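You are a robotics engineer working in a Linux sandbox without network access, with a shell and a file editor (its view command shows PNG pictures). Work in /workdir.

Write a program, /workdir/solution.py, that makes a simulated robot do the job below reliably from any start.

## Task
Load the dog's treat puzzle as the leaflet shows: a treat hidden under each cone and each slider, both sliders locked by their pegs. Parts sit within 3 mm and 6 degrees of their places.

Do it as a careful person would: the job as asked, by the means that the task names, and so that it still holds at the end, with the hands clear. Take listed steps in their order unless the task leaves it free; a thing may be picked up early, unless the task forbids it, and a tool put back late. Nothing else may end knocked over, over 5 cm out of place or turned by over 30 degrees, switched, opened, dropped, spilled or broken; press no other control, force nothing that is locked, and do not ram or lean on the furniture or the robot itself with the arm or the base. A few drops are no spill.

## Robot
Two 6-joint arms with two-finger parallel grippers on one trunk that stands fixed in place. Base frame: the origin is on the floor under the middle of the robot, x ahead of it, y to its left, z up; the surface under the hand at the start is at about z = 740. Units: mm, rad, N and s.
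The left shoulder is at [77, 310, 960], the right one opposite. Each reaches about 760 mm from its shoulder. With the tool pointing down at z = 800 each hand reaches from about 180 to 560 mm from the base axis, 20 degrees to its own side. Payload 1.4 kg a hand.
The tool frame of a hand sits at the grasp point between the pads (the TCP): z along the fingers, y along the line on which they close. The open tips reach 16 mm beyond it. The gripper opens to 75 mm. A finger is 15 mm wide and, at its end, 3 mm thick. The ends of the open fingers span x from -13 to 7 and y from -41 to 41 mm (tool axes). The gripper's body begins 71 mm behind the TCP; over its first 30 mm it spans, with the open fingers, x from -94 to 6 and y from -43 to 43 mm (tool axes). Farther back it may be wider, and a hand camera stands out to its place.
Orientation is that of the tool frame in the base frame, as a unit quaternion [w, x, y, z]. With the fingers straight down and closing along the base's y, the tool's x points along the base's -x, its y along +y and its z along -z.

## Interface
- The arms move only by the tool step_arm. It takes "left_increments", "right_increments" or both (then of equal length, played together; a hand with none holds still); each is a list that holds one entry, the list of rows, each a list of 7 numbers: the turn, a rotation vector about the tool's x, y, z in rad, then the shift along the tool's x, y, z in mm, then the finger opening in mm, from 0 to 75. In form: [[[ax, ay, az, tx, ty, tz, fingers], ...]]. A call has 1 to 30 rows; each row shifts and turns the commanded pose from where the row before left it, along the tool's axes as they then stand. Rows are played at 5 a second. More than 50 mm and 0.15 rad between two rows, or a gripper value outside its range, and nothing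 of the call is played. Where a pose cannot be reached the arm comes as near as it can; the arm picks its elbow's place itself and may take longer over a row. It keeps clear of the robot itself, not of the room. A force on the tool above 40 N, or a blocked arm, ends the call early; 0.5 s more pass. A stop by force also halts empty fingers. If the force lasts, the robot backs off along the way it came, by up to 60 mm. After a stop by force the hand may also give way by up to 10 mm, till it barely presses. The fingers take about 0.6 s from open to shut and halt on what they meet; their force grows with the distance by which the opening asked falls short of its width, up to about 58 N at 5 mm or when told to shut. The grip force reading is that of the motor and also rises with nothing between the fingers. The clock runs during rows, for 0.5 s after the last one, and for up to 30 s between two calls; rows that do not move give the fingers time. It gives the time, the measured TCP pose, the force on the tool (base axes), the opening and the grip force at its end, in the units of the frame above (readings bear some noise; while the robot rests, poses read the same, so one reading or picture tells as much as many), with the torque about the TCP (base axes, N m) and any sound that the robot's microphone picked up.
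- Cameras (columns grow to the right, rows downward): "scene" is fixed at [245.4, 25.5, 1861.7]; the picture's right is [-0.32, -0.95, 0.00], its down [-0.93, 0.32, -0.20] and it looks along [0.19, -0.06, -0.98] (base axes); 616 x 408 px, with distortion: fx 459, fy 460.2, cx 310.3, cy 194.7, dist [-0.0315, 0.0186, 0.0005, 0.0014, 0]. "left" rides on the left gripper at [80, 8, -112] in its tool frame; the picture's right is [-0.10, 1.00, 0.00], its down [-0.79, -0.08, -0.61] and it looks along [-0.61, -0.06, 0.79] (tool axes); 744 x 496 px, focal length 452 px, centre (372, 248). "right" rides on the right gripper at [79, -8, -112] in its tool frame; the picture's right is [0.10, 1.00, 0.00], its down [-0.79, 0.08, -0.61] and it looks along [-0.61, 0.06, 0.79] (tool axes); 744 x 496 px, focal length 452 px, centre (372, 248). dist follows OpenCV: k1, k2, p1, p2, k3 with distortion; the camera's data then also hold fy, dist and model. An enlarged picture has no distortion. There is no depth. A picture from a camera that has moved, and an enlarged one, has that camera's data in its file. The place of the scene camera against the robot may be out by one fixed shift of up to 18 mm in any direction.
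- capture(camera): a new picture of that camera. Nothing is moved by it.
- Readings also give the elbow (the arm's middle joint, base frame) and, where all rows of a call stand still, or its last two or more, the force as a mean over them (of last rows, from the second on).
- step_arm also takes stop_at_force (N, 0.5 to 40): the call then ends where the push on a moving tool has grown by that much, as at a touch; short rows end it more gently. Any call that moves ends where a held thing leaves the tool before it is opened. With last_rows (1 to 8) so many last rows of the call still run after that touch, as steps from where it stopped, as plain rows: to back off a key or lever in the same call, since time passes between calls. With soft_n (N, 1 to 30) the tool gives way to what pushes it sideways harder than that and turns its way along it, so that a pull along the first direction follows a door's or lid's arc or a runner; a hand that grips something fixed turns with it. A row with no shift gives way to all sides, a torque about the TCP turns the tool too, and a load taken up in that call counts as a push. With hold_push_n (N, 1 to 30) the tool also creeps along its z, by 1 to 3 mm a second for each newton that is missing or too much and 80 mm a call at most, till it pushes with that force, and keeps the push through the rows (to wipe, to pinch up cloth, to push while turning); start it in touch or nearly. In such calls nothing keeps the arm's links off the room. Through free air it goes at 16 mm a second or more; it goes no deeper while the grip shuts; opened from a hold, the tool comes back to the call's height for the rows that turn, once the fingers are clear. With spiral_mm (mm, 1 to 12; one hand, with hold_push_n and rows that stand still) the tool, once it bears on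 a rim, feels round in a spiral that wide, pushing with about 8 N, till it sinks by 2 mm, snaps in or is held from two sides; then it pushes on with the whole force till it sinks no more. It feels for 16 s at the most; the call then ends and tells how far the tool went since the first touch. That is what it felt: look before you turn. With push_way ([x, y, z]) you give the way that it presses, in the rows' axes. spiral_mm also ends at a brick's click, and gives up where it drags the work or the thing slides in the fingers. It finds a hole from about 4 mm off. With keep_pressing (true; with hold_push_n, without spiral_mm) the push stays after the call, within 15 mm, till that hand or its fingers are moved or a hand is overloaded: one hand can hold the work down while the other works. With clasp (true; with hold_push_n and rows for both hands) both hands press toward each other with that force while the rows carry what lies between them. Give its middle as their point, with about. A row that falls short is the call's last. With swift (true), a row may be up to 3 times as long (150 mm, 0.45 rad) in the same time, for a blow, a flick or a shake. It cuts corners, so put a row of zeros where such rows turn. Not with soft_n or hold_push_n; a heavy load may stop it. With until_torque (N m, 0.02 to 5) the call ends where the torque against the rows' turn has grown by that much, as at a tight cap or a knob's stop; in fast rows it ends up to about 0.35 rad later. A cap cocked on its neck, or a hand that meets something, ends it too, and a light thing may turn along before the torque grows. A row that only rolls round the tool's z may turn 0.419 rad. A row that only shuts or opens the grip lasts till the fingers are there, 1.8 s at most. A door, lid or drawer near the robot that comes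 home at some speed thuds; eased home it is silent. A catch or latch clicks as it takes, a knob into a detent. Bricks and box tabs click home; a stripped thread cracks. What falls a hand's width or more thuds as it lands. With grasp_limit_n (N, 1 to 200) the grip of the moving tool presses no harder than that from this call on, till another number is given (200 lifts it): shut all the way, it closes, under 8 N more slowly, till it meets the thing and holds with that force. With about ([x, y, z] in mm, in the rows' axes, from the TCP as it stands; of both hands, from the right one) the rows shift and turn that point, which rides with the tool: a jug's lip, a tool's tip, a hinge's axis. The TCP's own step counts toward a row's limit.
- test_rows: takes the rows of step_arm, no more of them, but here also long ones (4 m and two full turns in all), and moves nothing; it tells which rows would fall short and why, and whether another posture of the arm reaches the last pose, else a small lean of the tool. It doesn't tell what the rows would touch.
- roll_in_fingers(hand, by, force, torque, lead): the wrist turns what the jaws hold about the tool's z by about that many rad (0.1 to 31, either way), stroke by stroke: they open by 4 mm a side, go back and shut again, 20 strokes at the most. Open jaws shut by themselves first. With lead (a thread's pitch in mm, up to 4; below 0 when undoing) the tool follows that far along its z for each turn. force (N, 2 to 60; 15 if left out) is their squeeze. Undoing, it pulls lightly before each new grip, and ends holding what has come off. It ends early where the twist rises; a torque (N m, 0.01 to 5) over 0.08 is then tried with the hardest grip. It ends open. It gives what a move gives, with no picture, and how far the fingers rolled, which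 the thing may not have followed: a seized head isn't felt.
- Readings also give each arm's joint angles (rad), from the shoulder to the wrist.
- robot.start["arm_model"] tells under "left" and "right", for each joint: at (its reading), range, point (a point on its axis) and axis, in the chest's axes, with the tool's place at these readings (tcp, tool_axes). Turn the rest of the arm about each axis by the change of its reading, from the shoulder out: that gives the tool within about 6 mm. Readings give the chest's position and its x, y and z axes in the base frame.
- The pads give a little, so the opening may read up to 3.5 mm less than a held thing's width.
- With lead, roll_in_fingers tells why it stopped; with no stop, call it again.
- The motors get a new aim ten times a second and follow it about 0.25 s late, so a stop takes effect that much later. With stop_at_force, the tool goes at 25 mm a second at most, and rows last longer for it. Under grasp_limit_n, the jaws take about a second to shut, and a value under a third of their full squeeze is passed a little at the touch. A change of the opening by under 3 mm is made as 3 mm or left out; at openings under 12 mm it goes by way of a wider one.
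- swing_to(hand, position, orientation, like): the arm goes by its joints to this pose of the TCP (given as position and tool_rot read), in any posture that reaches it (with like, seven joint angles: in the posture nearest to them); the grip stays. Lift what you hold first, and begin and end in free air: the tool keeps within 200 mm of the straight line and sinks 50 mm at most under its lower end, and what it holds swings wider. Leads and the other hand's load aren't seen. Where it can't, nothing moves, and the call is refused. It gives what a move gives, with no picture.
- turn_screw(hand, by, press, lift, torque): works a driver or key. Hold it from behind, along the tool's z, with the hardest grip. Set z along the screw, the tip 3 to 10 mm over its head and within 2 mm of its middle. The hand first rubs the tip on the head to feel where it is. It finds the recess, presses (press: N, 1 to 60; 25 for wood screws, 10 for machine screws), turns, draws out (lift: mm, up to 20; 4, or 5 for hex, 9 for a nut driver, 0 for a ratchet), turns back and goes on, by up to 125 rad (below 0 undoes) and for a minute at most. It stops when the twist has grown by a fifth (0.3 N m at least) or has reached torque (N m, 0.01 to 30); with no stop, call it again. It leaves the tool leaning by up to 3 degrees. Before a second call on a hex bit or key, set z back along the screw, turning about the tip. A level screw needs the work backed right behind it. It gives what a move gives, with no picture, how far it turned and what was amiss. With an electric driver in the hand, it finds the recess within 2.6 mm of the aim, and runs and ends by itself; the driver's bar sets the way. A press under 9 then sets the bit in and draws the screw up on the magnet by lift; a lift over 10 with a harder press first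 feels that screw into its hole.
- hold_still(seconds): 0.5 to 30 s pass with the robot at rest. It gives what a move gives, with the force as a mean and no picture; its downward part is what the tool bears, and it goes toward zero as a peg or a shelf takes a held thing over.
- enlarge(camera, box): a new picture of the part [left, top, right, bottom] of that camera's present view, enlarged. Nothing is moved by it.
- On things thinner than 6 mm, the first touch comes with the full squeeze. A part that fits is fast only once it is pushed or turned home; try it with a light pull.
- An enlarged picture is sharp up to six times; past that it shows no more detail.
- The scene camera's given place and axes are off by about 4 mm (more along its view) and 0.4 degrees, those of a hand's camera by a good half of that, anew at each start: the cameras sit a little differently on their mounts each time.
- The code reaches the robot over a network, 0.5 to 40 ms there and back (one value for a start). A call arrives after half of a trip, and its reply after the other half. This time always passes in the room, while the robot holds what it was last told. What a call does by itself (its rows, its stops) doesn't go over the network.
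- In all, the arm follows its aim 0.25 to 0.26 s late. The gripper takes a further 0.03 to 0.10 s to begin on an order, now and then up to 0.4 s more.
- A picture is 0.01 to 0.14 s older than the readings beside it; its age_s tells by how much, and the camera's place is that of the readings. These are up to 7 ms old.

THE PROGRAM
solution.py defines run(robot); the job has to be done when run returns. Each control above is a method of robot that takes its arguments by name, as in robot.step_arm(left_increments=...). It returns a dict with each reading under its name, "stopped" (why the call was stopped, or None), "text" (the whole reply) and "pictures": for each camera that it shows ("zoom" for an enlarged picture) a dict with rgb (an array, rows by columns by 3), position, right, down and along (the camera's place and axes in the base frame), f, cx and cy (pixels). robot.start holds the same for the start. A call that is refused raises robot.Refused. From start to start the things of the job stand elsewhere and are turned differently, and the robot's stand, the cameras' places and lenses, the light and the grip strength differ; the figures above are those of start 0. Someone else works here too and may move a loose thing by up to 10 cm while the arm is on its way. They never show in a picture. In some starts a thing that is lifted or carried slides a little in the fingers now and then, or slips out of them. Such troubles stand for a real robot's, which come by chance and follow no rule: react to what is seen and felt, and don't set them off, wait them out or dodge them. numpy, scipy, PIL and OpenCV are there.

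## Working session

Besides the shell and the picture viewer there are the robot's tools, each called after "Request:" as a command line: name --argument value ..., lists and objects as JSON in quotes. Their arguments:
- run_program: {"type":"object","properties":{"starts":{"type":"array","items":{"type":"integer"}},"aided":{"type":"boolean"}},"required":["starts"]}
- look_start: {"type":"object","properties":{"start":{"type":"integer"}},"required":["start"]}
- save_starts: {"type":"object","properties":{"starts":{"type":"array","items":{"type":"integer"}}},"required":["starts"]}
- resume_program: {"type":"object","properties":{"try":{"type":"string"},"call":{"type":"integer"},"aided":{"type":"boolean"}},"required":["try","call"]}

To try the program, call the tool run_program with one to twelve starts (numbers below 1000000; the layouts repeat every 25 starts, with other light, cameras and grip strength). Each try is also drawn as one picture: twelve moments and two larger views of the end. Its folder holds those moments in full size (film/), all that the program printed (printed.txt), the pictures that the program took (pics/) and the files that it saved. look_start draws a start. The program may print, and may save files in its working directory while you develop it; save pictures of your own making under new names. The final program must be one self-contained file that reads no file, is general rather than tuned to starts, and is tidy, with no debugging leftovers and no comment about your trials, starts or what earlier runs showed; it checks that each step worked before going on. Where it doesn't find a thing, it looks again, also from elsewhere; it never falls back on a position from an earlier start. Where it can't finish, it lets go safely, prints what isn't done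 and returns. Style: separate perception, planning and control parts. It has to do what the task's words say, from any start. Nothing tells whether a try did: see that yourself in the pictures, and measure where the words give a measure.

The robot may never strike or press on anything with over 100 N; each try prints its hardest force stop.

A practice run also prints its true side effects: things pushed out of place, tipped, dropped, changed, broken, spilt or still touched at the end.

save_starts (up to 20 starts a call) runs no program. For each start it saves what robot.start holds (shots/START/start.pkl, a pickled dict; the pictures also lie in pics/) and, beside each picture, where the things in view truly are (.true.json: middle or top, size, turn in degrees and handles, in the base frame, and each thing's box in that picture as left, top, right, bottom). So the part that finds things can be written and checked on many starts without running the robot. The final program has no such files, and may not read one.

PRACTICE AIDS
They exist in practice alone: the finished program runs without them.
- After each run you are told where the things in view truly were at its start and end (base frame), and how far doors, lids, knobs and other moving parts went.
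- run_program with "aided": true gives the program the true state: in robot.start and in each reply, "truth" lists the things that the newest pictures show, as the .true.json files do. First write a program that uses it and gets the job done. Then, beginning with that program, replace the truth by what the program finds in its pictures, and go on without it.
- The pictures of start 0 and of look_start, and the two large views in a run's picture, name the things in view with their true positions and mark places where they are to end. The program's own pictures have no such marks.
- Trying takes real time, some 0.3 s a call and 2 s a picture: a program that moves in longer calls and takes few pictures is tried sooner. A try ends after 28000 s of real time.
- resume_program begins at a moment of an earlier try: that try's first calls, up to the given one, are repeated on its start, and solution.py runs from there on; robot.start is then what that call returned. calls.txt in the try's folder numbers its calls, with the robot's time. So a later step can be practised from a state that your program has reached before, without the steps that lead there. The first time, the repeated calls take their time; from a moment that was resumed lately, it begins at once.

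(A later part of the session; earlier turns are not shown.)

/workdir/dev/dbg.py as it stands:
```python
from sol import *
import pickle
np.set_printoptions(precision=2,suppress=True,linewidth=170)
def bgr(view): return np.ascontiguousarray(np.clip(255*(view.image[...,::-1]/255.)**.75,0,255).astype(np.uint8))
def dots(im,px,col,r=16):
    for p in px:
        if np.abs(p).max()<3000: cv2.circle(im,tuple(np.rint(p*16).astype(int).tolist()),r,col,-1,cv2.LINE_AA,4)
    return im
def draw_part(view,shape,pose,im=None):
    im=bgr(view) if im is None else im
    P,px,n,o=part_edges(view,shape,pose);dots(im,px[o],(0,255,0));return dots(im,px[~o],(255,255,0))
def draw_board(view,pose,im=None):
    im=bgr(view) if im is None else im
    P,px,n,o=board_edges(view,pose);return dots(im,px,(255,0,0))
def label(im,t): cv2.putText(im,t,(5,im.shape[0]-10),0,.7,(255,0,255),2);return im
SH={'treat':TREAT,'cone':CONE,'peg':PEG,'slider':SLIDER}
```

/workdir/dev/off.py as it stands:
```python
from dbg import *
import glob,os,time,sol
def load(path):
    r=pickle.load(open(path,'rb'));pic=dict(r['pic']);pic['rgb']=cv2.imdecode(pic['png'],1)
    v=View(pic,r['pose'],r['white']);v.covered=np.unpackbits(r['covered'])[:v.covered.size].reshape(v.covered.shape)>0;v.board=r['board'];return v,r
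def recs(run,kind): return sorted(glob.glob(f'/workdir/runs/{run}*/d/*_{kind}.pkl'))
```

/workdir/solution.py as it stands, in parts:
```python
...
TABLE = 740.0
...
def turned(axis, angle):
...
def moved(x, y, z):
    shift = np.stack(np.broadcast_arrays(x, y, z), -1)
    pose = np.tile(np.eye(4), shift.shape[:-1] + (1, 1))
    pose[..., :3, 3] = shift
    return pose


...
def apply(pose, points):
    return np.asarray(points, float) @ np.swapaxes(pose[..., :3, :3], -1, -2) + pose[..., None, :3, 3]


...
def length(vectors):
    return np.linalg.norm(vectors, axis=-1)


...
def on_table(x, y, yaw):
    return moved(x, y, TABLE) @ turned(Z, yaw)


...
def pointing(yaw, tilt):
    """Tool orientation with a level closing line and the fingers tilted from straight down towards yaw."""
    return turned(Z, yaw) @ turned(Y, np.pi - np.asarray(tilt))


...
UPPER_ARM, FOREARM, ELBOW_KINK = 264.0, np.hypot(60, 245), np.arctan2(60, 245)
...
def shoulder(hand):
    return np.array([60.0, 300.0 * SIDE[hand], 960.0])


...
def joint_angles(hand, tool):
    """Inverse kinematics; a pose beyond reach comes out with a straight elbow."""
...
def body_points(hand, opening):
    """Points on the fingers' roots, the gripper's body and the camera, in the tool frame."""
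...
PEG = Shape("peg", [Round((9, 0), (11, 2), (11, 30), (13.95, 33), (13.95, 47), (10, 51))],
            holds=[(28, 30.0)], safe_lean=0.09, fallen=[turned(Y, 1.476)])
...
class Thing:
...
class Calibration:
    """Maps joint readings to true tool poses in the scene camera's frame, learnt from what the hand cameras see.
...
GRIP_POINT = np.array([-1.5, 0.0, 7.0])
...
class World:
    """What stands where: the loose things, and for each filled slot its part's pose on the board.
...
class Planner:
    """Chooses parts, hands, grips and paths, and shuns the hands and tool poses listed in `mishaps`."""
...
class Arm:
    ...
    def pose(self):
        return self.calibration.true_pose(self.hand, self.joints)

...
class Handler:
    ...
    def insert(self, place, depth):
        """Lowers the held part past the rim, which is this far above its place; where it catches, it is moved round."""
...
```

Request:
run_program --starts '[12,13,14,15,16,17,18,19,20,21,22,23]'

```text
start 12: the program ran to its end; ended at 976 s after 694 calls; force stops 0; side effects: none; picture: runs/053_start12/film.png
truly, at the start (base frame, mm): puzzle board middle [504.0, -181.0, 756.0], turned 162.0 degrees; round dog treat middle [426.0, 129.0, 746.0], turned 75.0 degrees; round dog treat middle [417.0, 202.0, 746.0], turned 32.0 degrees; round dog treat middle [587.0, 305.0, 746.0], turned -118.0 degrees; round dog treat middle [495.0, -380.0, 746.0], turned -135.0 degrees; round dog treat middle [280.0, -322.0, 746.0], turned 164.0 degrees; puzzle cone middle [561.0, 17.0, 764.0], turned -68.0 degrees; puzzle cone middle [495.0, 106.0, 764.0], turned -65.0 degrees; puzzle cone middle [491.0, -488.0, 764.0], turned -69.0 degrees; puzzle slider middle [711.0, 88.0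, 756.0], turned -65.0 degrees; locking peg middle [607.0, 122.0, 765.0], turned -25.0 degrees; puzzle slider middle [661.0, -394.0, 756.0], turned -171.0 degrees; locking peg middle [569.0, -428.0, 765.0], turned 6.0 degrees
truly, at the end (base frame, mm): puzzle board middle [504.0, -181.0, 756.0], turned 162.0 degrees; puzzle cone middle [609.0, -164.0, 786.0], turned -97.0 degrees; puzzle cone middle [428.0, -104.0, 786.0], turned -24.0 degrees; puzzle cone middle [519.0, -134.0, 786.0], turned -70.0 degrees; puzzle slider middle [443.0, -214.0, 778.0], turned 162.0 degrees; locking peg middle [403.0, -201.0, 773.0], turned -33.0 degrees; puzzle slider middle [533.0, -244.0, 778.0], turned 163.0 degrees; locking peg middle [574.0, -257.0, 773.0], turned -32.0 degrees
Looking again: the right arm's move ended early (stopped in row 8 (right hand): the held thing left the tool; the commanded pose is now the measured one).
Looking again: the left arm does not reach there.
Looking again: the left arm does not reach there.
Looking again: the left arm does not reach there.
The puzzle is loaded.

start 13: the program ran to its end; ended at 857 s after 611 calls; force stops 0; side effects: none; picture: runs/053_start13/film.png
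truly, at the start (base frame, mm): puzzle board middle [425.0, -189.0, 756.0], turned -176.0 degrees; round dog treat middle [371.0, 18.0, 746.0], turned -103.0 degrees; round dog treat middle [432.0, -29.0, 746.0], turned -23.0 degrees; round dog treat middle [366.0, 179.0, 746.0], turned 31.0 degrees; round dog treat middle [343.0, -361.0, 746.0], turned 4.0 degrees; round dog treat middle [367.0, -459.0, 746.0], turned 76.0 degrees; puzzle cone middle [491.0, 37.0, 764.0], turned -112.0 degrees; puzzle cone middle [510.0, 132.0, 764.0], turned -85.0 degrees; puzzle cone middle [477.0, -460.0, 764.0], turned 155.0 degrees; puzzle slider middle [609.0, 0.0, 756.0], turned 117.0 degrees; locking peg middle [611.0, 88.0, 765.0], turned 69.0 degrees; puzzle slider middle [593.0, -539.0, 756.0], turned -79.0 degrees; locking peg middle [578.0, -384.0, 765.0], turned -176.0 degrees
truly, at the end (base frame, mm): puzzle board middle [425.0, -189.0, 756.0], turned -176.0 degrees; round dog treat middle [421.0, -139.0, 754.0], turned -79.0 degrees; puzzle cone middle [421.0, -139.0, 786.0], turned -118.0 degrees; puzzle cone middle [326.0, -146.0, 786.0], turned -161.0 degrees; puzzle cone middle [515.0, -132.0, 786.0], turned 149.0 degrees; puzzle slider middle [381.0, -242.0, 778.0], turned -175.0 degrees; locking peg middle [339.0, -245.0, 773.0], turned 23.0 degrees; puzzle slider middle [476.0, -234.0, 778.0], turned 4.0 degrees; locking peg middle [519.0, -232.0, 773.0], turned 148.0 degrees
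Looking again: the slider is not where it should be.
The puzzle is loaded.

start 14: the program ran to its end; ended at 917 s after 694 calls; force stops 0; side effects: none; picture: runs/053_start14/film.png
truly, at the start (base frame, mm): puzzle board middle [455.0, -148.0, 756.0], turned 16.0 degrees; round dog treat middle [367.0, 71.0, 746.0], turned -33.0 degrees; round dog treat middle [451.0, 75.0, 746.0], turned -116.0 degrees; round dog treat middle [481.0, 232.0, 746.0], turned -105.0 degrees; round dog treat middle [395.0, -406.0, 746.0], turned -121.0 degrees; round dog treat middle [475.0, -460.0, 746.0], turned -138.0 degrees; puzzle cone middle [520.0, 50.0, 764.0], turned 172.0 degrees; puzzle cone middle [565.0, 127.0, 764.0], turned -20.0 degrees; puzzle cone middle [696.0, -497.0, 764.0], turned 3.0 degrees; puzzle slider middle [651.0, 49.0, 756.0], turned 81.0 degrees; locking peg middle [733.0, 190.0, 765.0], turned -118.0 degrees; puzzle slider middle [722.0, -376.0, 756.0], turned 29.0 degrees; locking peg middle [447.0, -352.0, 765.0], turned 13.0 degrees
truly, at the end (base frame, mm): puzzle board middle [455.0, -148.0, 756.0], turned 16.0 degrees; round dog treat middle [470.0, -196.0, 754.0], turned -124.0 degrees; puzzle cone middle [560.0, -170.0, 786.0], turned -172.0 degrees; puzzle cone middle [377.0, -222.0, 786.0], turned -74.0 degrees; puzzle cone middle [469.0, -196.0, 786.0], turned 121.0 degrees; puzzle slider middle [396.0, -113.0, 778.0], turned 16.0 degrees; locking peg middle [355.0, -124.0, 773.0], turned -83.0 degrees; puzzle slider middle [488.0, -88.0, 778.0], turned 16.0 degrees; locking peg middle [528.0, -75.0, 773.0], turned 69.0 degrees
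The puzzle is loaded.

start 15: the program ran to its end; ended at 943 s after 745 calls; force stops 0; side effects: none; picture: runs/053_start15/film.png
truly, at the start (base frame, mm): puzzle board middle [505.0, -49.0, 756.0], turned 3.0 degrees; round dog treat middle [365.0, 161.0, 746.0], turned -166.0 degrees; round dog treat middle [410.0, 222.0, 746.0], turned -111.0 degrees; round dog treat middle [312.0, 151.0, 746.0], turned -80.0 degrees; round dog treat middle [461.0, -277.0, 746.0], turned -19.0 degrees; round dog treat middle [539.0, -381.0, 746.0], turned 137.0 degrees; puzzle cone middle [490.0, 160.0, 764.0], turned -55.0 degrees; puzzle cone middle [513.0, 292.0, 764.0], turned 47.0 degrees; puzzle cone middle [608.0, -442.0, 764.0], turned -121.0 degrees; puzzle slider middle [636.0, 162.0, 756.0], turned 6.0 degrees; locking peg middle [649.0, 264.0, 765.0], turned 20.0 degrees; puzzle slider middle [646.0, -228.0, 756.0], turned -62.0 degrees; locking peg middle [561.0, -260.0, 765.0], turned -3.0 degrees
truly, at the end (base frame, mm): puzzle board middle [505.0, -49.0, 756.0], turned 3.0 degrees; puzzle cone middle [413.0, -104.0, 786.0], turned -104.0 degrees; puzzle cone middle [508.0, -99.0, 786.0], turned 10.0 degrees; puzzle cone middle [603.0, -95.0, 786.0], turned -99.0 degrees; puzzle slider middle [551.0, 3.0, 778.0], turned 3.0 degrees; locking peg middle [594.0, 5.0, 773.0], turned -8.0 degrees; puzzle slider middle [455.0, -1.0, 778.0], turned 2.0 degrees; locking peg middle [413.0, -3.0, 773.0], turned -11.0 degrees
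Looking again: the slider has shifted in the fingers.
Looking again: the slider has shifted in the fingers.
Looking again: the cone has shifted in the fingers.
The puzzle is loaded.

start 16: the program ran to its end; ended at 994 s after 769 calls; force stops 0; side effects: none; picture: runs/053_start16/film.png
truly, at the start (base frame, mm): puzzle board middle [533.0, -160.0, 756.0], turned 174.0 degrees; round dog treat middle [307.0, -56.0, 746.0], turned 160.0 degrees; round dog treat middle [376.0, 188.0, 746.0], turned -74.0 degrees; round dog treat middle [590.0, 175.0, 746.0], turned 146.0 degrees; round dog treat middle [328.0, -358.0, 746.0], turned -149.0 degrees; round dog treat middle [389.0, -358.0, 746.0], turned -94.0 degrees; puzzle cone middle [565.0, 17.0, 764.0], turned -152.0 degrees; puzzle cone middle [493.0, 145.0, 764.0], turned 57.0 degrees; puzzle cone middle [440.0, -447.0, 764.0], turned -19.0 degrees; puzzle slider middle [680.0, 15.0, 756.0], turned 155.0 degrees; locking peg middle [669.0, 141.0, 765.0], turned 82.0 degrees; puzzle slider middle [572.0, -339.0, 756.0], turned 23.0 degrees; locking peg middle [481.0, -356.0, 765.0], turned -108.0 degrees
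truly, at the end (base frame, mm): puzzle board middle [533.0, -160.0, 756.0], turned 174.0 degrees; puzzle cone middle [632.0, -121.0, 786.0], turned -129.0 degrees; puzzle cone middle [444.0, -100.0, 786.0], turned 80.0 degrees; puzzle cone middle [538.0, -111.0, 786.0], turned -5.0 degrees; puzzle slider middle [480.0, -204.0, 778.0], turned -5.0 degrees; locking peg middle [439.0, -200.0, 773.0], turned 46.0 degrees; puzzle slider middle [575.0, -214.0, 778.0], turned -6.0 degrees; locking peg middle [617.0, -219.0, 773.0], turned -145.0 degrees
Looking again: the treat under cone 1 is still off the middle of its well.
The puzzle is loaded.

start 17: the program ran to its end; ended at 834 s after 633 calls; force stops 0; side effects: none; picture: runs/053_start17/film.png
truly, at the start (base frame, mm): puzzle board middle [498.0, -145.0, 756.0], turned 21.0 degrees; round dog treat middle [265.0, 14.0, 746.0], turned -35.0 degrees; round dog treat middle [368.0, 100.0, 746.0], turned -90.0 degrees; round dog treat middle [301.0, 243.0, 746.0], turned 86.0 degrees; round dog treat middle [460.0, -332.0, 746.0], turned 168.0 degrees; round dog treat middle [347.0, -508.0, 746.0], turned -30.0 degrees; puzzle cone middle [513.0, 57.0, 764.0], turned -113.0 degrees; puzzle cone middle [503.0, 143.0, 764.0], turned -179.0 degrees; puzzle cone middle [535.0, -480.0, 764.0], turned -47.0 degrees; puzzle slider middle [605.0, 56.0, 756.0], turned -162.0 degrees; locking peg middle [584.0, 151.0, 765.0], turned -5.0 degrees; puzzle slider middle [659.0, -398.0, 756.0], turned 23.0 degrees; locking peg middle [498.0, -390.0, 765.0], turned -118.0 degrees
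truly, at the end (base frame, mm): puzzle board middle [498.0, -145.0, 756.0], turned 21.0 degrees; round dog treat middle [429.0, -225.0, 754.0], turned -17.0 degrees; puzzle cone middle [517.0, -191.0, 786.0], turned -93.0 degrees; puzzle cone middle [606.0, -157.0, 786.0], turned 102.0 degrees; puzzle cone middle [427.0, -225.0, 786.0], turned -26.0 degrees; puzzle slider middle [436.0, -116.0, 778.0], turned -160.0 degrees; locking peg middle [397.0, -131.0, 773.0], turned 15.0 degrees; puzzle slider middle [525.0, -81.0, 778.0], turned 21.0 degrees; locking peg middle [565.0, -66.0, 773.0], turned -68.0 degrees; flower block middle [365.0, 815.0, 749.0], turned -90.0 degrees
The puzzle is loaded.

start 18: the program ran to its end; ended at 932 s after 730 calls; force stops 0; side effects: none; picture: runs/053_start18/film.png
truly, at the start (base frame, mm): puzzle board middle [499.0, -245.0, 756.0], turned -6.0 degrees; round dog treat middle [393.0, -87.0, 746.0], turned -134.0 degrees; round dog treat middle [263.0, -7.0, 746.0], turned -170.0 degrees; round dog treat middle [483.0, 86.0, 746.0], turned 123.0 degrees; round dog treat middle [495.0, -399.0, 746.0], turned 28.0 degrees; round dog treat middle [456.0, -490.0, 746.0], turned 133.0 degrees; puzzle cone middle [512.0, 27.0, 764.0], turned -90.0 degrees; puzzle cone middle [614.0, 99.0, 764.0], turned -173.0 degrees; puzzle cone middle [526.0, -521.0, 764.0], turned 18.0 degrees; puzzle slider middle [566.0, -55.0, 756.0], turned 37.0 degrees; locking peg middle [510.0, 175.0, 765.0], turned -105.0 degrees; puzzle slider middle [617.0, -442.0, 756.0], turned -105.0 degrees; locking peg middle [554.0, -409.0, 765.0], turned -77.0 degrees; flower block middle [365.0, 765.0, 749.0], turned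 -90.0 degrees
truly, at the end (base frame, mm): puzzle board middle [432.0, -221.0, 756.0], turned -7.0 degrees; puzzle cone middle [427.0, -269.0, 786.0], turned 164.0 degrees; puzzle cone middle [333.0, -258.0, 786.0], turned 170.0 degrees; puzzle cone middle [519.0, -282.0, 786.0], turned -20.0 degrees; puzzle slider middle [487.0, -177.0, 778.0], turned -6.0 degrees; locking peg middle [349.0, -159.0, 773.0], turned -62.0 degrees; puzzle slider middle [391.0, -166.0, 778.0], turned -7.0 degrees; locking peg middle [528.0, -182.0, 773.0], turned -84.0 degrees; flower block middle [365.0, 765.0, 749.0], turned -90.0 degrees
Looking again: the board is not where it should be.
Looking again: the right arm's move ended early (stopped in row 10 (right hand): the held thing left the tool; the commanded pose is now the measured one).
Looking again: the slider has shifted in the fingers.
Looking again: the slider has shifted in the fingers.
The puzzle is loaded.

start 19: the program ran to its end; ended at 719 s after 539 calls; force stops 0; side effects: none; picture: runs/053_start19/film.png
truly, at the start (base frame, mm): puzzle board middle [439.0, -213.0, 756.0], turned -174.0 degrees; round dog treat middle [377.0, 14.0, 746.0], turned -103.0 degrees; round dog treat middle [446.0, 60.0, 746.0], turned -112.0 degrees; round dog treat middle [373.0, 88.0, 746.0], turned -44.0 degrees; round dog treat middle [446.0, -441.0, 746.0], turned -53.0 degrees; round dog treat middle [520.0, -545.0, 746.0], turned -139.0 degrees; puzzle cone middle [536.0, -24.0, 764.0], turned -118.0 degrees; puzzle cone middle [533.0, 141.0, 764.0], turned -86.0 degrees; puzzle cone middle [626.0, -581.0, 764.0], turned -146.0 degrees; puzzle slider middle [640.0, -6.0, 756.0],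 turned -17.0 degrees; locking peg middle [785.0, 97.0, 765.0], turned 70.0 degrees; puzzle slider middle [631.0, -417.0, 756.0], turned 111.0 degrees; locking peg middle [552.0, -425.0, 765.0], turned 179.0 degrees
truly, at the end (base frame, mm): puzzle board middle [439.0, -213.0, 756.0], turned -174.0 degrees; round dog treat middle [340.0, -173.0, 754.0], turned -177.0 degrees; round dog treat middle [434.0, -162.0, 754.0], turned -99.0 degrees; round dog treat middle [530.0, -154.0, 754.0], turned -25.0 degrees; puzzle cone middle [536.0, -24.0, 764.0], turned -118.0 degrees; puzzle cone middle [533.0, 141.0, 764.0], turned -86.0 degrees; puzzle cone middle [626.0, -581.0, 764.0], turned -146.0 degrees; puzzle slider middle [395.0, -267.0, 778.0], turned -173.0 degrees; locking peg middle [785.0, 97.0, 765.0], turned 70.0 degrees; puzzle slider middle [491.0, -257.0, 778.0], turned -174.0 degrees; locking peg middle [533.0, -253.0, 773.0], turned -82.0 degrees
Looking again: the treat is not where it should be.
Looking again: no peg is within reach.
Looking again: no peg is within reach.
Looking again: no peg is within reach.
Looking again: no peg is within reach.
Looking again: no peg is within reach.
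Looking again: no peg is within reach.
Looking again: no peg is within reach.
Looking again: no peg is within reach.
Looking again: no peg is within reach.
Looking again: no peg is within reach.
Looking again: no peg is within reach.
Looking again: no peg is within reach.
Not done: the peg behind slider 2 is not in its place; the cone 1 is not in its place; the cone 2 is not in its place; the cone 3 is not in its place.

start 20: the program ran to its end; ended at 936 s after 718 calls; force stops 0; side effects: none; picture: runs/053_start20/film.png
truly, at the start (base frame, mm): puzzle board middle [517.0, -208.0, 756.0], turned 86.0 degrees; round dog treat middle [330.0, -49.0, 746.0], turned -13.0 degrees; round dog treat middle [506.0, 108.0, 746.0], turned -71.0 degrees; round dog treat middle [344.0, 55.0, 746.0], turned -106.0 degrees; round dog treat middle [343.0, -330.0, 746.0], turned -20.0 degrees; round dog treat middle [357.0, -465.0, 746.0], turned -128.0 degrees; puzzle cone middle [553.0, 18.0, 764.0], turned -137.0 degrees; puzzle cone middle [592.0, 122.0, 764.0], turned 14.0 degrees; puzzle cone middle [477.0, -487.0, 764.0], turned 146.0 degrees; puzzle slider middle [680.0, 69.0, 756.0], turned -179.0 degrees; locking peg middle [535.0, 197.0, 765.0], turned -100.0 degrees; puzzle slider middle [609.0, -474.0, 756.0], turned 7.0 degrees; locking peg middle [475.0, -410.0, 765.0], turned 152.0 degrees; flower block middle [415.0, 765.0, 749.0], turned -90.0 degrees
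truly, at the end (base frame, mm): puzzle board middle [517.0, -208.0, 756.0], turned 86.0 degrees; puzzle cone middle [573.0, -117.0, 786.0], turned 169.0 degrees; puzzle cone middle [567.0, -212.0, 786.0], turned 160.0 degrees; puzzle cone middle [560.0, -306.0, 786.0], turned 113.0 degrees; puzzle slider middle [464.0, -253.0, 778.0], turned -95.0 degrees; locking peg middle [473.0, -115.0, 773.0], turned -163.0 degrees; puzzle slider middle [471.0, -157.0, 778.0], turned 87.0 degrees; locking peg middle [461.0, -295.0, 773.0], turned -61.0 degrees
The puzzle is loaded.

start 21: the program ran to its end; ended at 783 s after 595 calls; force stops 0; side effects: none; picture: runs/053_start21/film.png
truly, at the start (base frame, mm): puzzle board middle [433.0, -73.0, 756.0], turned 11.0 degrees; round dog treat middle [480.0, 178.0, 746.0], turned 107.0 degrees; round dog treat middle [362.0, 227.0, 746.0], turned 45.0 degrees; round dog treat middle [374.0, 344.0, 746.0], turned 42.0 degrees; round dog treat middle [410.0, -312.0, 746.0], turned 29.0 degrees; round dog treat middle [298.0, -337.0, 746.0], turned -105.0 degrees; puzzle cone middle [454.0, 112.0, 764.0], turned -77.0 degrees; puzzle cone middle [446.0, 277.0, 764.0], turned -152.0 degrees; puzzle cone middle [673.0, -445.0, 764.0], turned 143.0 degrees; puzzle slider middle [642.0, 156.0, 756.0], turned 12.0 degrees; locking peg middle [552.0, 205.0, 765.0], turned 93.0 degrees; puzzle slider middle [606.0, -289.0, 756.0], turned -75.0 degrees; locking peg middle [513.0, -286.0, 765.0], turned -119.0 degrees
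truly, at the end (base frame, mm): puzzle board middle [433.0, -73.0, 756.0], turned 11.0 degrees; round dog treat middle [536.0, -105.0, 754.0], turned -29.0 degrees; puzzle cone middle [349.0, -141.0, 786.0], turned -134.0 degrees; puzzle cone middle [443.0, -122.0, 786.0], turned 109.0 degrees; puzzle cone middle [535.0, -104.0, 786.0], turned -168.0 degrees; puzzle slider middle [470.0, -14.0, 778.0], turned 11.0 degrees; locking peg middle [512.0, -6.0, 773.0], turned 64.0 degrees; puzzle slider middle [377.0, -33.0, 778.0], turned 10.0 degrees; locking peg middle [336.0, -40.0, 773.0], turned -109.0 degrees
The puzzle is loaded.

start 22: the program ran to its end; ended at 689 s after 515 calls; force stops 0; side effects: none; picture: runs/053_start22/film.png
truly, at the start (base frame, mm): puzzle board middle [469.0, -55.0, 756.0], turned -178.0 degrees; round dog treat middle [375.0, 163.0, 746.0], turned 105.0 degrees; round dog treat middle [545.0, 251.0, 746.0], turned 81.0 degrees; round dog treat middle [452.0, 286.0, 746.0], turned -5.0 degrees; round dog treat middle [360.0, -219.0, 746.0], turned -17.0 degrees; round dog treat middle [362.0, -275.0, 746.0], turned 169.0 degrees; puzzle cone middle [505.0, 121.0, 764.0], turned -111.0 degrees; puzzle cone middle [549.0, 357.0, 764.0], turned -111.0 degrees; puzzle cone middle [465.0, -290.0, 764.0], turned -148.0 degrees; puzzle slider middle [606.0, 104.0, 756.0], turned 32.0 degrees; locking peg middle [607.0, 196.0, 765.0], turned -168.0 degrees; puzzle slider middle [606.0, -273.0, 756.0], turned -91.0 degrees; locking peg middle [517.0, -217.0, 765.0], turned -13.0 degrees
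truly, at the end (base frame, mm): puzzle board middle [469.0, -55.0, 756.0], turned -178.0 degrees; round dog treat middle [563.0, -2.0, 754.0], turned 96.0 degrees; puzzle cone middle [467.0, -4.0, 786.0], turned -169.0 degrees; puzzle cone middle [372.0, -7.0, 786.0], turned 140.0 degrees; puzzle cone middle [563.0, -2.0, 786.0], turned -156.0 degrees; puzzle slider middle [423.0, -106.0, 778.0], turned 2.0 degrees; locking peg middle [381.0, -107.0, 773.0], turned -167.0 degrees; puzzle slider middle [518.0, -104.0, 778.0], turned 1.0 degrees; locking peg middle [560.0, -102.0, 773.0], turned 29.0 degrees
The puzzle is loaded.

start 23: the program ran to its end; ended at 817 s after 587 calls; force stops 0; side effects: none; picture: runs/053_start23/film.png
truly, at the start (base frame, mm): puzzle board middle [527.0, -97.0, 756.0], turned -167.0 degrees; round dog treat middle [344.0, 80.0, 746.0], turned -164.0 degrees; round dog treat middle [349.0, 150.0, 746.0], turned 107.0 degrees; round dog treat middle [373.0, 234.0, 746.0], turned -5.0 degrees; round dog treat middle [268.0, -176.0, 746.0], turned -130.0 degrees; round dog treat middle [444.0, -273.0, 746.0], turned 62.0 degrees; puzzle cone middle [513.0, 97.0, 764.0], turned 170.0 degrees; puzzle cone middle [474.0, 225.0, 764.0], turned 160.0 degrees; puzzle cone middle [490.0, -458.0, 764.0], turned -84.0 degrees; puzzle slider middle [557.0, 186.0, 756.0], turned 145.0 degrees; locking peg middle [661.0, 113.0, 765.0], turned -3.0 degrees; puzzle slider middle [624.0, -369.0, 756.0], turned 69.0 degrees; locking peg middle [615.0, -296.0, 765.0], turned 157.0 degrees
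truly, at the end (base frame, mm): puzzle board middle [527.0, -97.0, 756.0], turned -167.0 degrees; round dog treat middle [608.0, -27.0, 754.0], turned 110.0 degrees; puzzle cone middle [608.0, -26.0, 786.0], turned 172.0 degrees; puzzle cone middle [423.0, -69.0, 786.0], turned 112.0 degrees; puzzle cone middle [516.0, -48.0, 786.0], turned -51.0 degrees; puzzle slider middle [586.0, -134.0, 778.0], turned -168.0 degrees; locking peg middle [450.0, -166.0, 773.0], turned -11.0 degrees; puzzle slider middle [492.0, -157.0, 778.0], turned 13.0 degrees; locking peg middle [625.0, -126.0, 773.0], turned -161.0 degrees
The puzzle is loaded.
```

View /workdir/runs/053_start19/film.png

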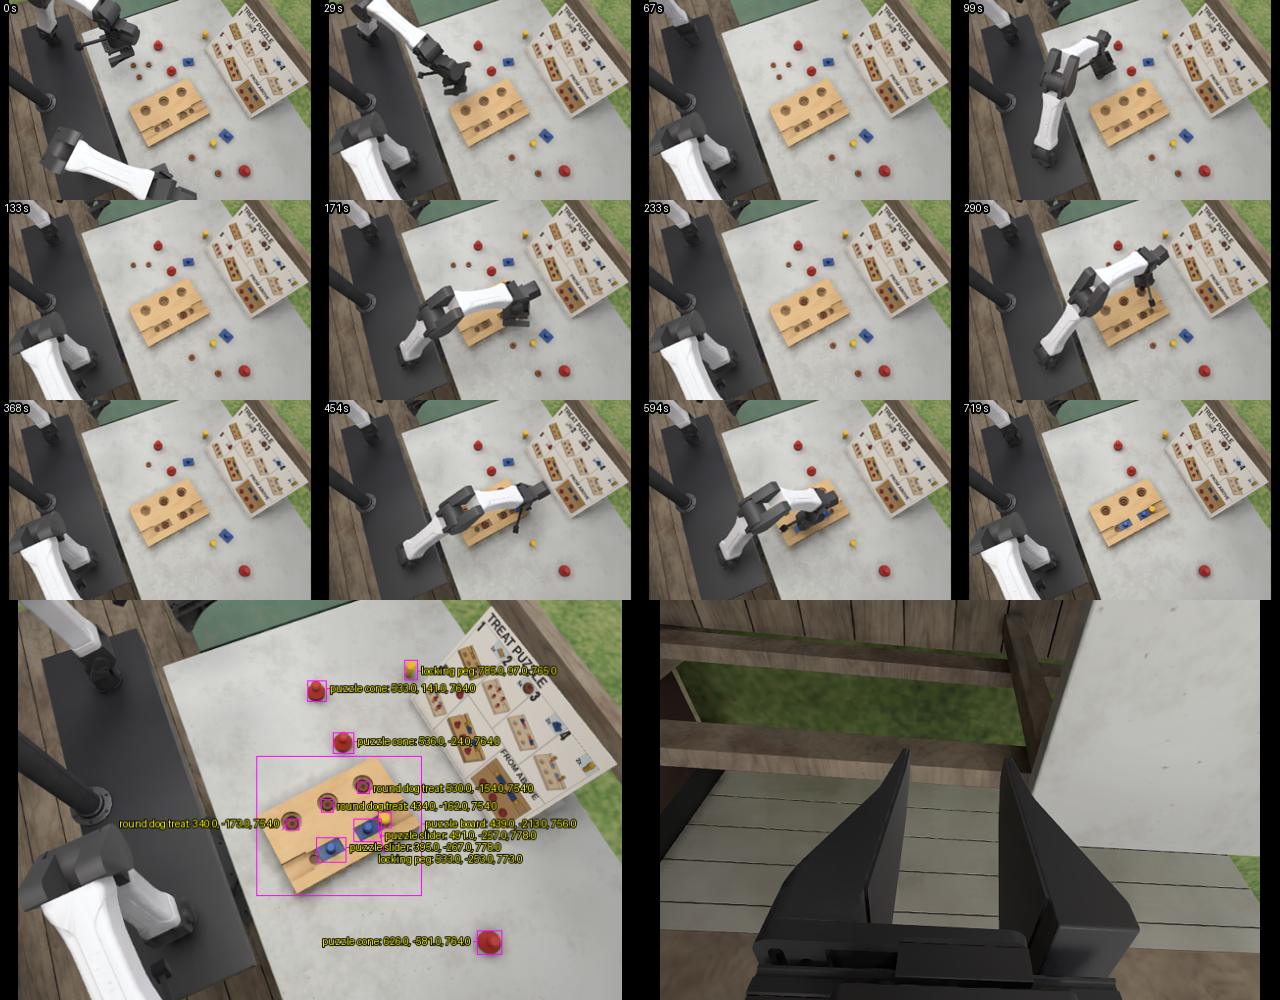

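```bash
cd /workdir/dev; cp /workdir/solution.py /workdir/dev/final_053.py; cat > /tmp/t11.py <<'EOF'
import sys; sys.path.insert(0,'/workdir/dev')
from off import *
cal=Calibration();w=World(on_table(0,-200,0));pl=Planner(w,cal)
peg=Thing(PEG,on_table(785,97,0));w.loose=[peg]
az=np.arctan2(97-300,785-60)
for th in (30,36,42):
  print('tip height',th)
  for t in (45,50,55,58,61,64,67,70,75,80,85):
    t_=np.radians(t)
    height=th+9*np.cos(t_)+7*np.sin(t_)
    tool=peg.pose@moved(0,0,height)@pointing(az,t_)@moved(*-GRIP_POINT)
    q=joint_angles('left',tool)
    wrist=(tool@moved(-44,0,-166.3))[:3,3]-shoulder('left')
    pitch=np.arctan2(*(turned(Z,-q[0])@tool)[[0,2],2])%(2*np.pi)
    d=np.hypot(length(wrist[:2])-20-74*np.sin(pitch),wrist[2]-74*np.cos(pitch))
    print('  ',t,'q',np.degrees(q).round(),'bend',round(q[2]-ELBOW_KINK,2),'short by',round(d-UPPER_ARM-FOREARM,1),'body z',round(apply(tool,body_points('left',48))[:,2].min()-TABLE,1))
EOF
python3 /tmp/t11.py; python3 -c "
import pickle;s=pickle.load(open('/workdir/shots/0/start.pkl','rb'))
import pprint;pprint.pprint(s['arm_model']['left'])"
```

```text
tip height 30
   45 q [-16.  87.  14.  34.  -0.  -0.] bend 0.0 short by 72.4 body z 48.5
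   50 q [-16.  89.  14.  28.  -0.  -0.] bend 0.0 short by 54.7 body z 45.1
   55 q [-16.  90.  14.  21.  -0.  -0.] bend 0.0 short by 38.4 body z 31.1
   58 q [-16.  91.  14.  17.   0.   0.] bend 0.0 short by 29.6 body z 22.2
   61 q [-16.  92.  14.  13.   0.   0.] bend 0.0 short by 21.4 body z 13.4
   64 q [-16.  94.  14.   9.   0.   0.] bend 0.0 short by 14.0 body z 4.6
   67 q [-16.  95.  14.   4.  -0.  -0.] bend 0.0 short by 7.5 body z -4.1
   70 q [-16.  96.  14.   0.   0.  -0.] bend 0.0 short by 1.8 body z -12.7
   75 q [-16.  90.  31. -16.  -0.  -0.] bend 0.29 short by -5.6 body z -26.8
   80 q [-16.  90.  37. -26.  -0.  -0.] bend 0.4 short by -10.2 body z -40.4
   85 q [-16.  92.  38. -35.  -0.  -0.] bend 0.43 short by -11.9 body z -53.5
tip height 36
   45 q [-16.  87.  14.  34.  -0.  -0.] bend 0.0 short by 72.7 body z 54.5
   50 q [-16.  88.  14.  28.  -0.  -0.] bend 0.0 short by 54.8 body z 51.1
   55 q [-16.  90.  14.  22.  -0.  -0.] bend 0.0 short by 38.5 body z 37.1
   58 q [-16.  91.  14.  18.   0.   0.] bend 0.0 short by 29.5 body z 28.2
   61 q [-16.  92.  14.  13.   0.   0.] bend 0.0 short by 21.2 body z 19.4
   64 q [-16.  93.  14.   9.   0.   0.] bend 0.0 short by 13.7 body z 10.6
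   67 q [-16.  94.  14.   5.  -0.  -0.] bend 0.0 short by 7.0 body z 1.9
   70 q [-16.  96.  14.   1.   0.  -0.] bend 0.0 short by 1.2 body z -6.7
   75 q [-16.  89.  32. -16.  -0.  -0.] bend 0.32 short by -6.4 body z -20.8
   80 q [-16.  89.  38. -26.  -0.  -0.] bend 0.42 short by -11.3 body z -34.4
   85 q [-16.  90.  40. -35.  -0.  -0.] bend 0.46 short by -13.3 body z -47.5
tip height 42
   45 q [-16.  86.  14.  35.  -0.  -0.] bend 0.0 short by 73.1 body z 60.5
   50 q [-16.  88.  14.  29.  -0.  -0.] bend 0.0 short by 55.1 body z 57.1
   55 q [-16.  89.  14.  22.  -0.  -0.] bend 0.0 short by 38.5 body z 43.1
   58 q [-16.  90.  14.  18.   0.   0.] bend 0.0 short by 29.4 body z 34.2
   61 q [-16.  91.  14.  14.   0.   0.] bend 0.0 short by 21.1 body z 25.4
   64 q [-16.  92.  14.  10.   0.   0.] bend 0.0 short by 13.4 body z 16.6
   67 q [-16.  94.  14.   6.  -0.  -0.] bend 0.0 short by 6.6 body z 7.9
   70 q [-16.  95.  14.   1.   0.  -0.] bend 0.0 short by 0.7 body z -0.7
   75 q [-16.  88.  33. -16.  -0.  -0.] bend 0.33 short by -7.2 body z -14.8
   80 q [-16.  87.  39. -26.  -0.  -0.] bend 0.44 short by -12.3 body z -28.4
   85 q [-16.  89.  41. -35.  -0.  -0.] bend 0.48 short by -14.6 body z -41.5
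{'at': [-0.55257, 0.074, 0.0, 1.65981, 1.40412, 1.57848, -0.55065],
 'axis': [[0.0, 0.0, -1.0],
          [-0.5249, 0.8512, 0.0],
          [0.0, 0.0, 0.0],
          [-0.5249, 0.8512, 0.0],
          [-0.5249, 0.8512, 0.0],
          [0.8512, 0.5249, 0.0036],
          [0.001, -0.0084, 1.0]],
 'point': [[60.0, 300.0, -40.9],
           [77.0, 310.5, 0.0],
           [77.0, 310.5, 0.0],
           [93.6, 320.7, 263.3],
           [307.7, 452.7, 282.7],
           [341.5, 473.6, 208.9],
           [307.9, 453.2, 173.4]],
 'range': [[-2.58309, 3.01942],
           [-1.53589, 2.05949],
           [0.0, 0.0],
           [0.03491, 3.05433],
           [-1.53589, 1.53589],
           [0.03491, 3.10669],
           [-2.05949, 2.05949]],
 'slides': [False, False, False, False, False, False, False],
 'tcp': [263.8, 454.2, 42.5],
 'tool_axes': [[-1.0, -0.0019, 0.001],
               [-0.0019, 1.0, 0.0084],
               [-0.001, 0.0084, -1.0]]}
```

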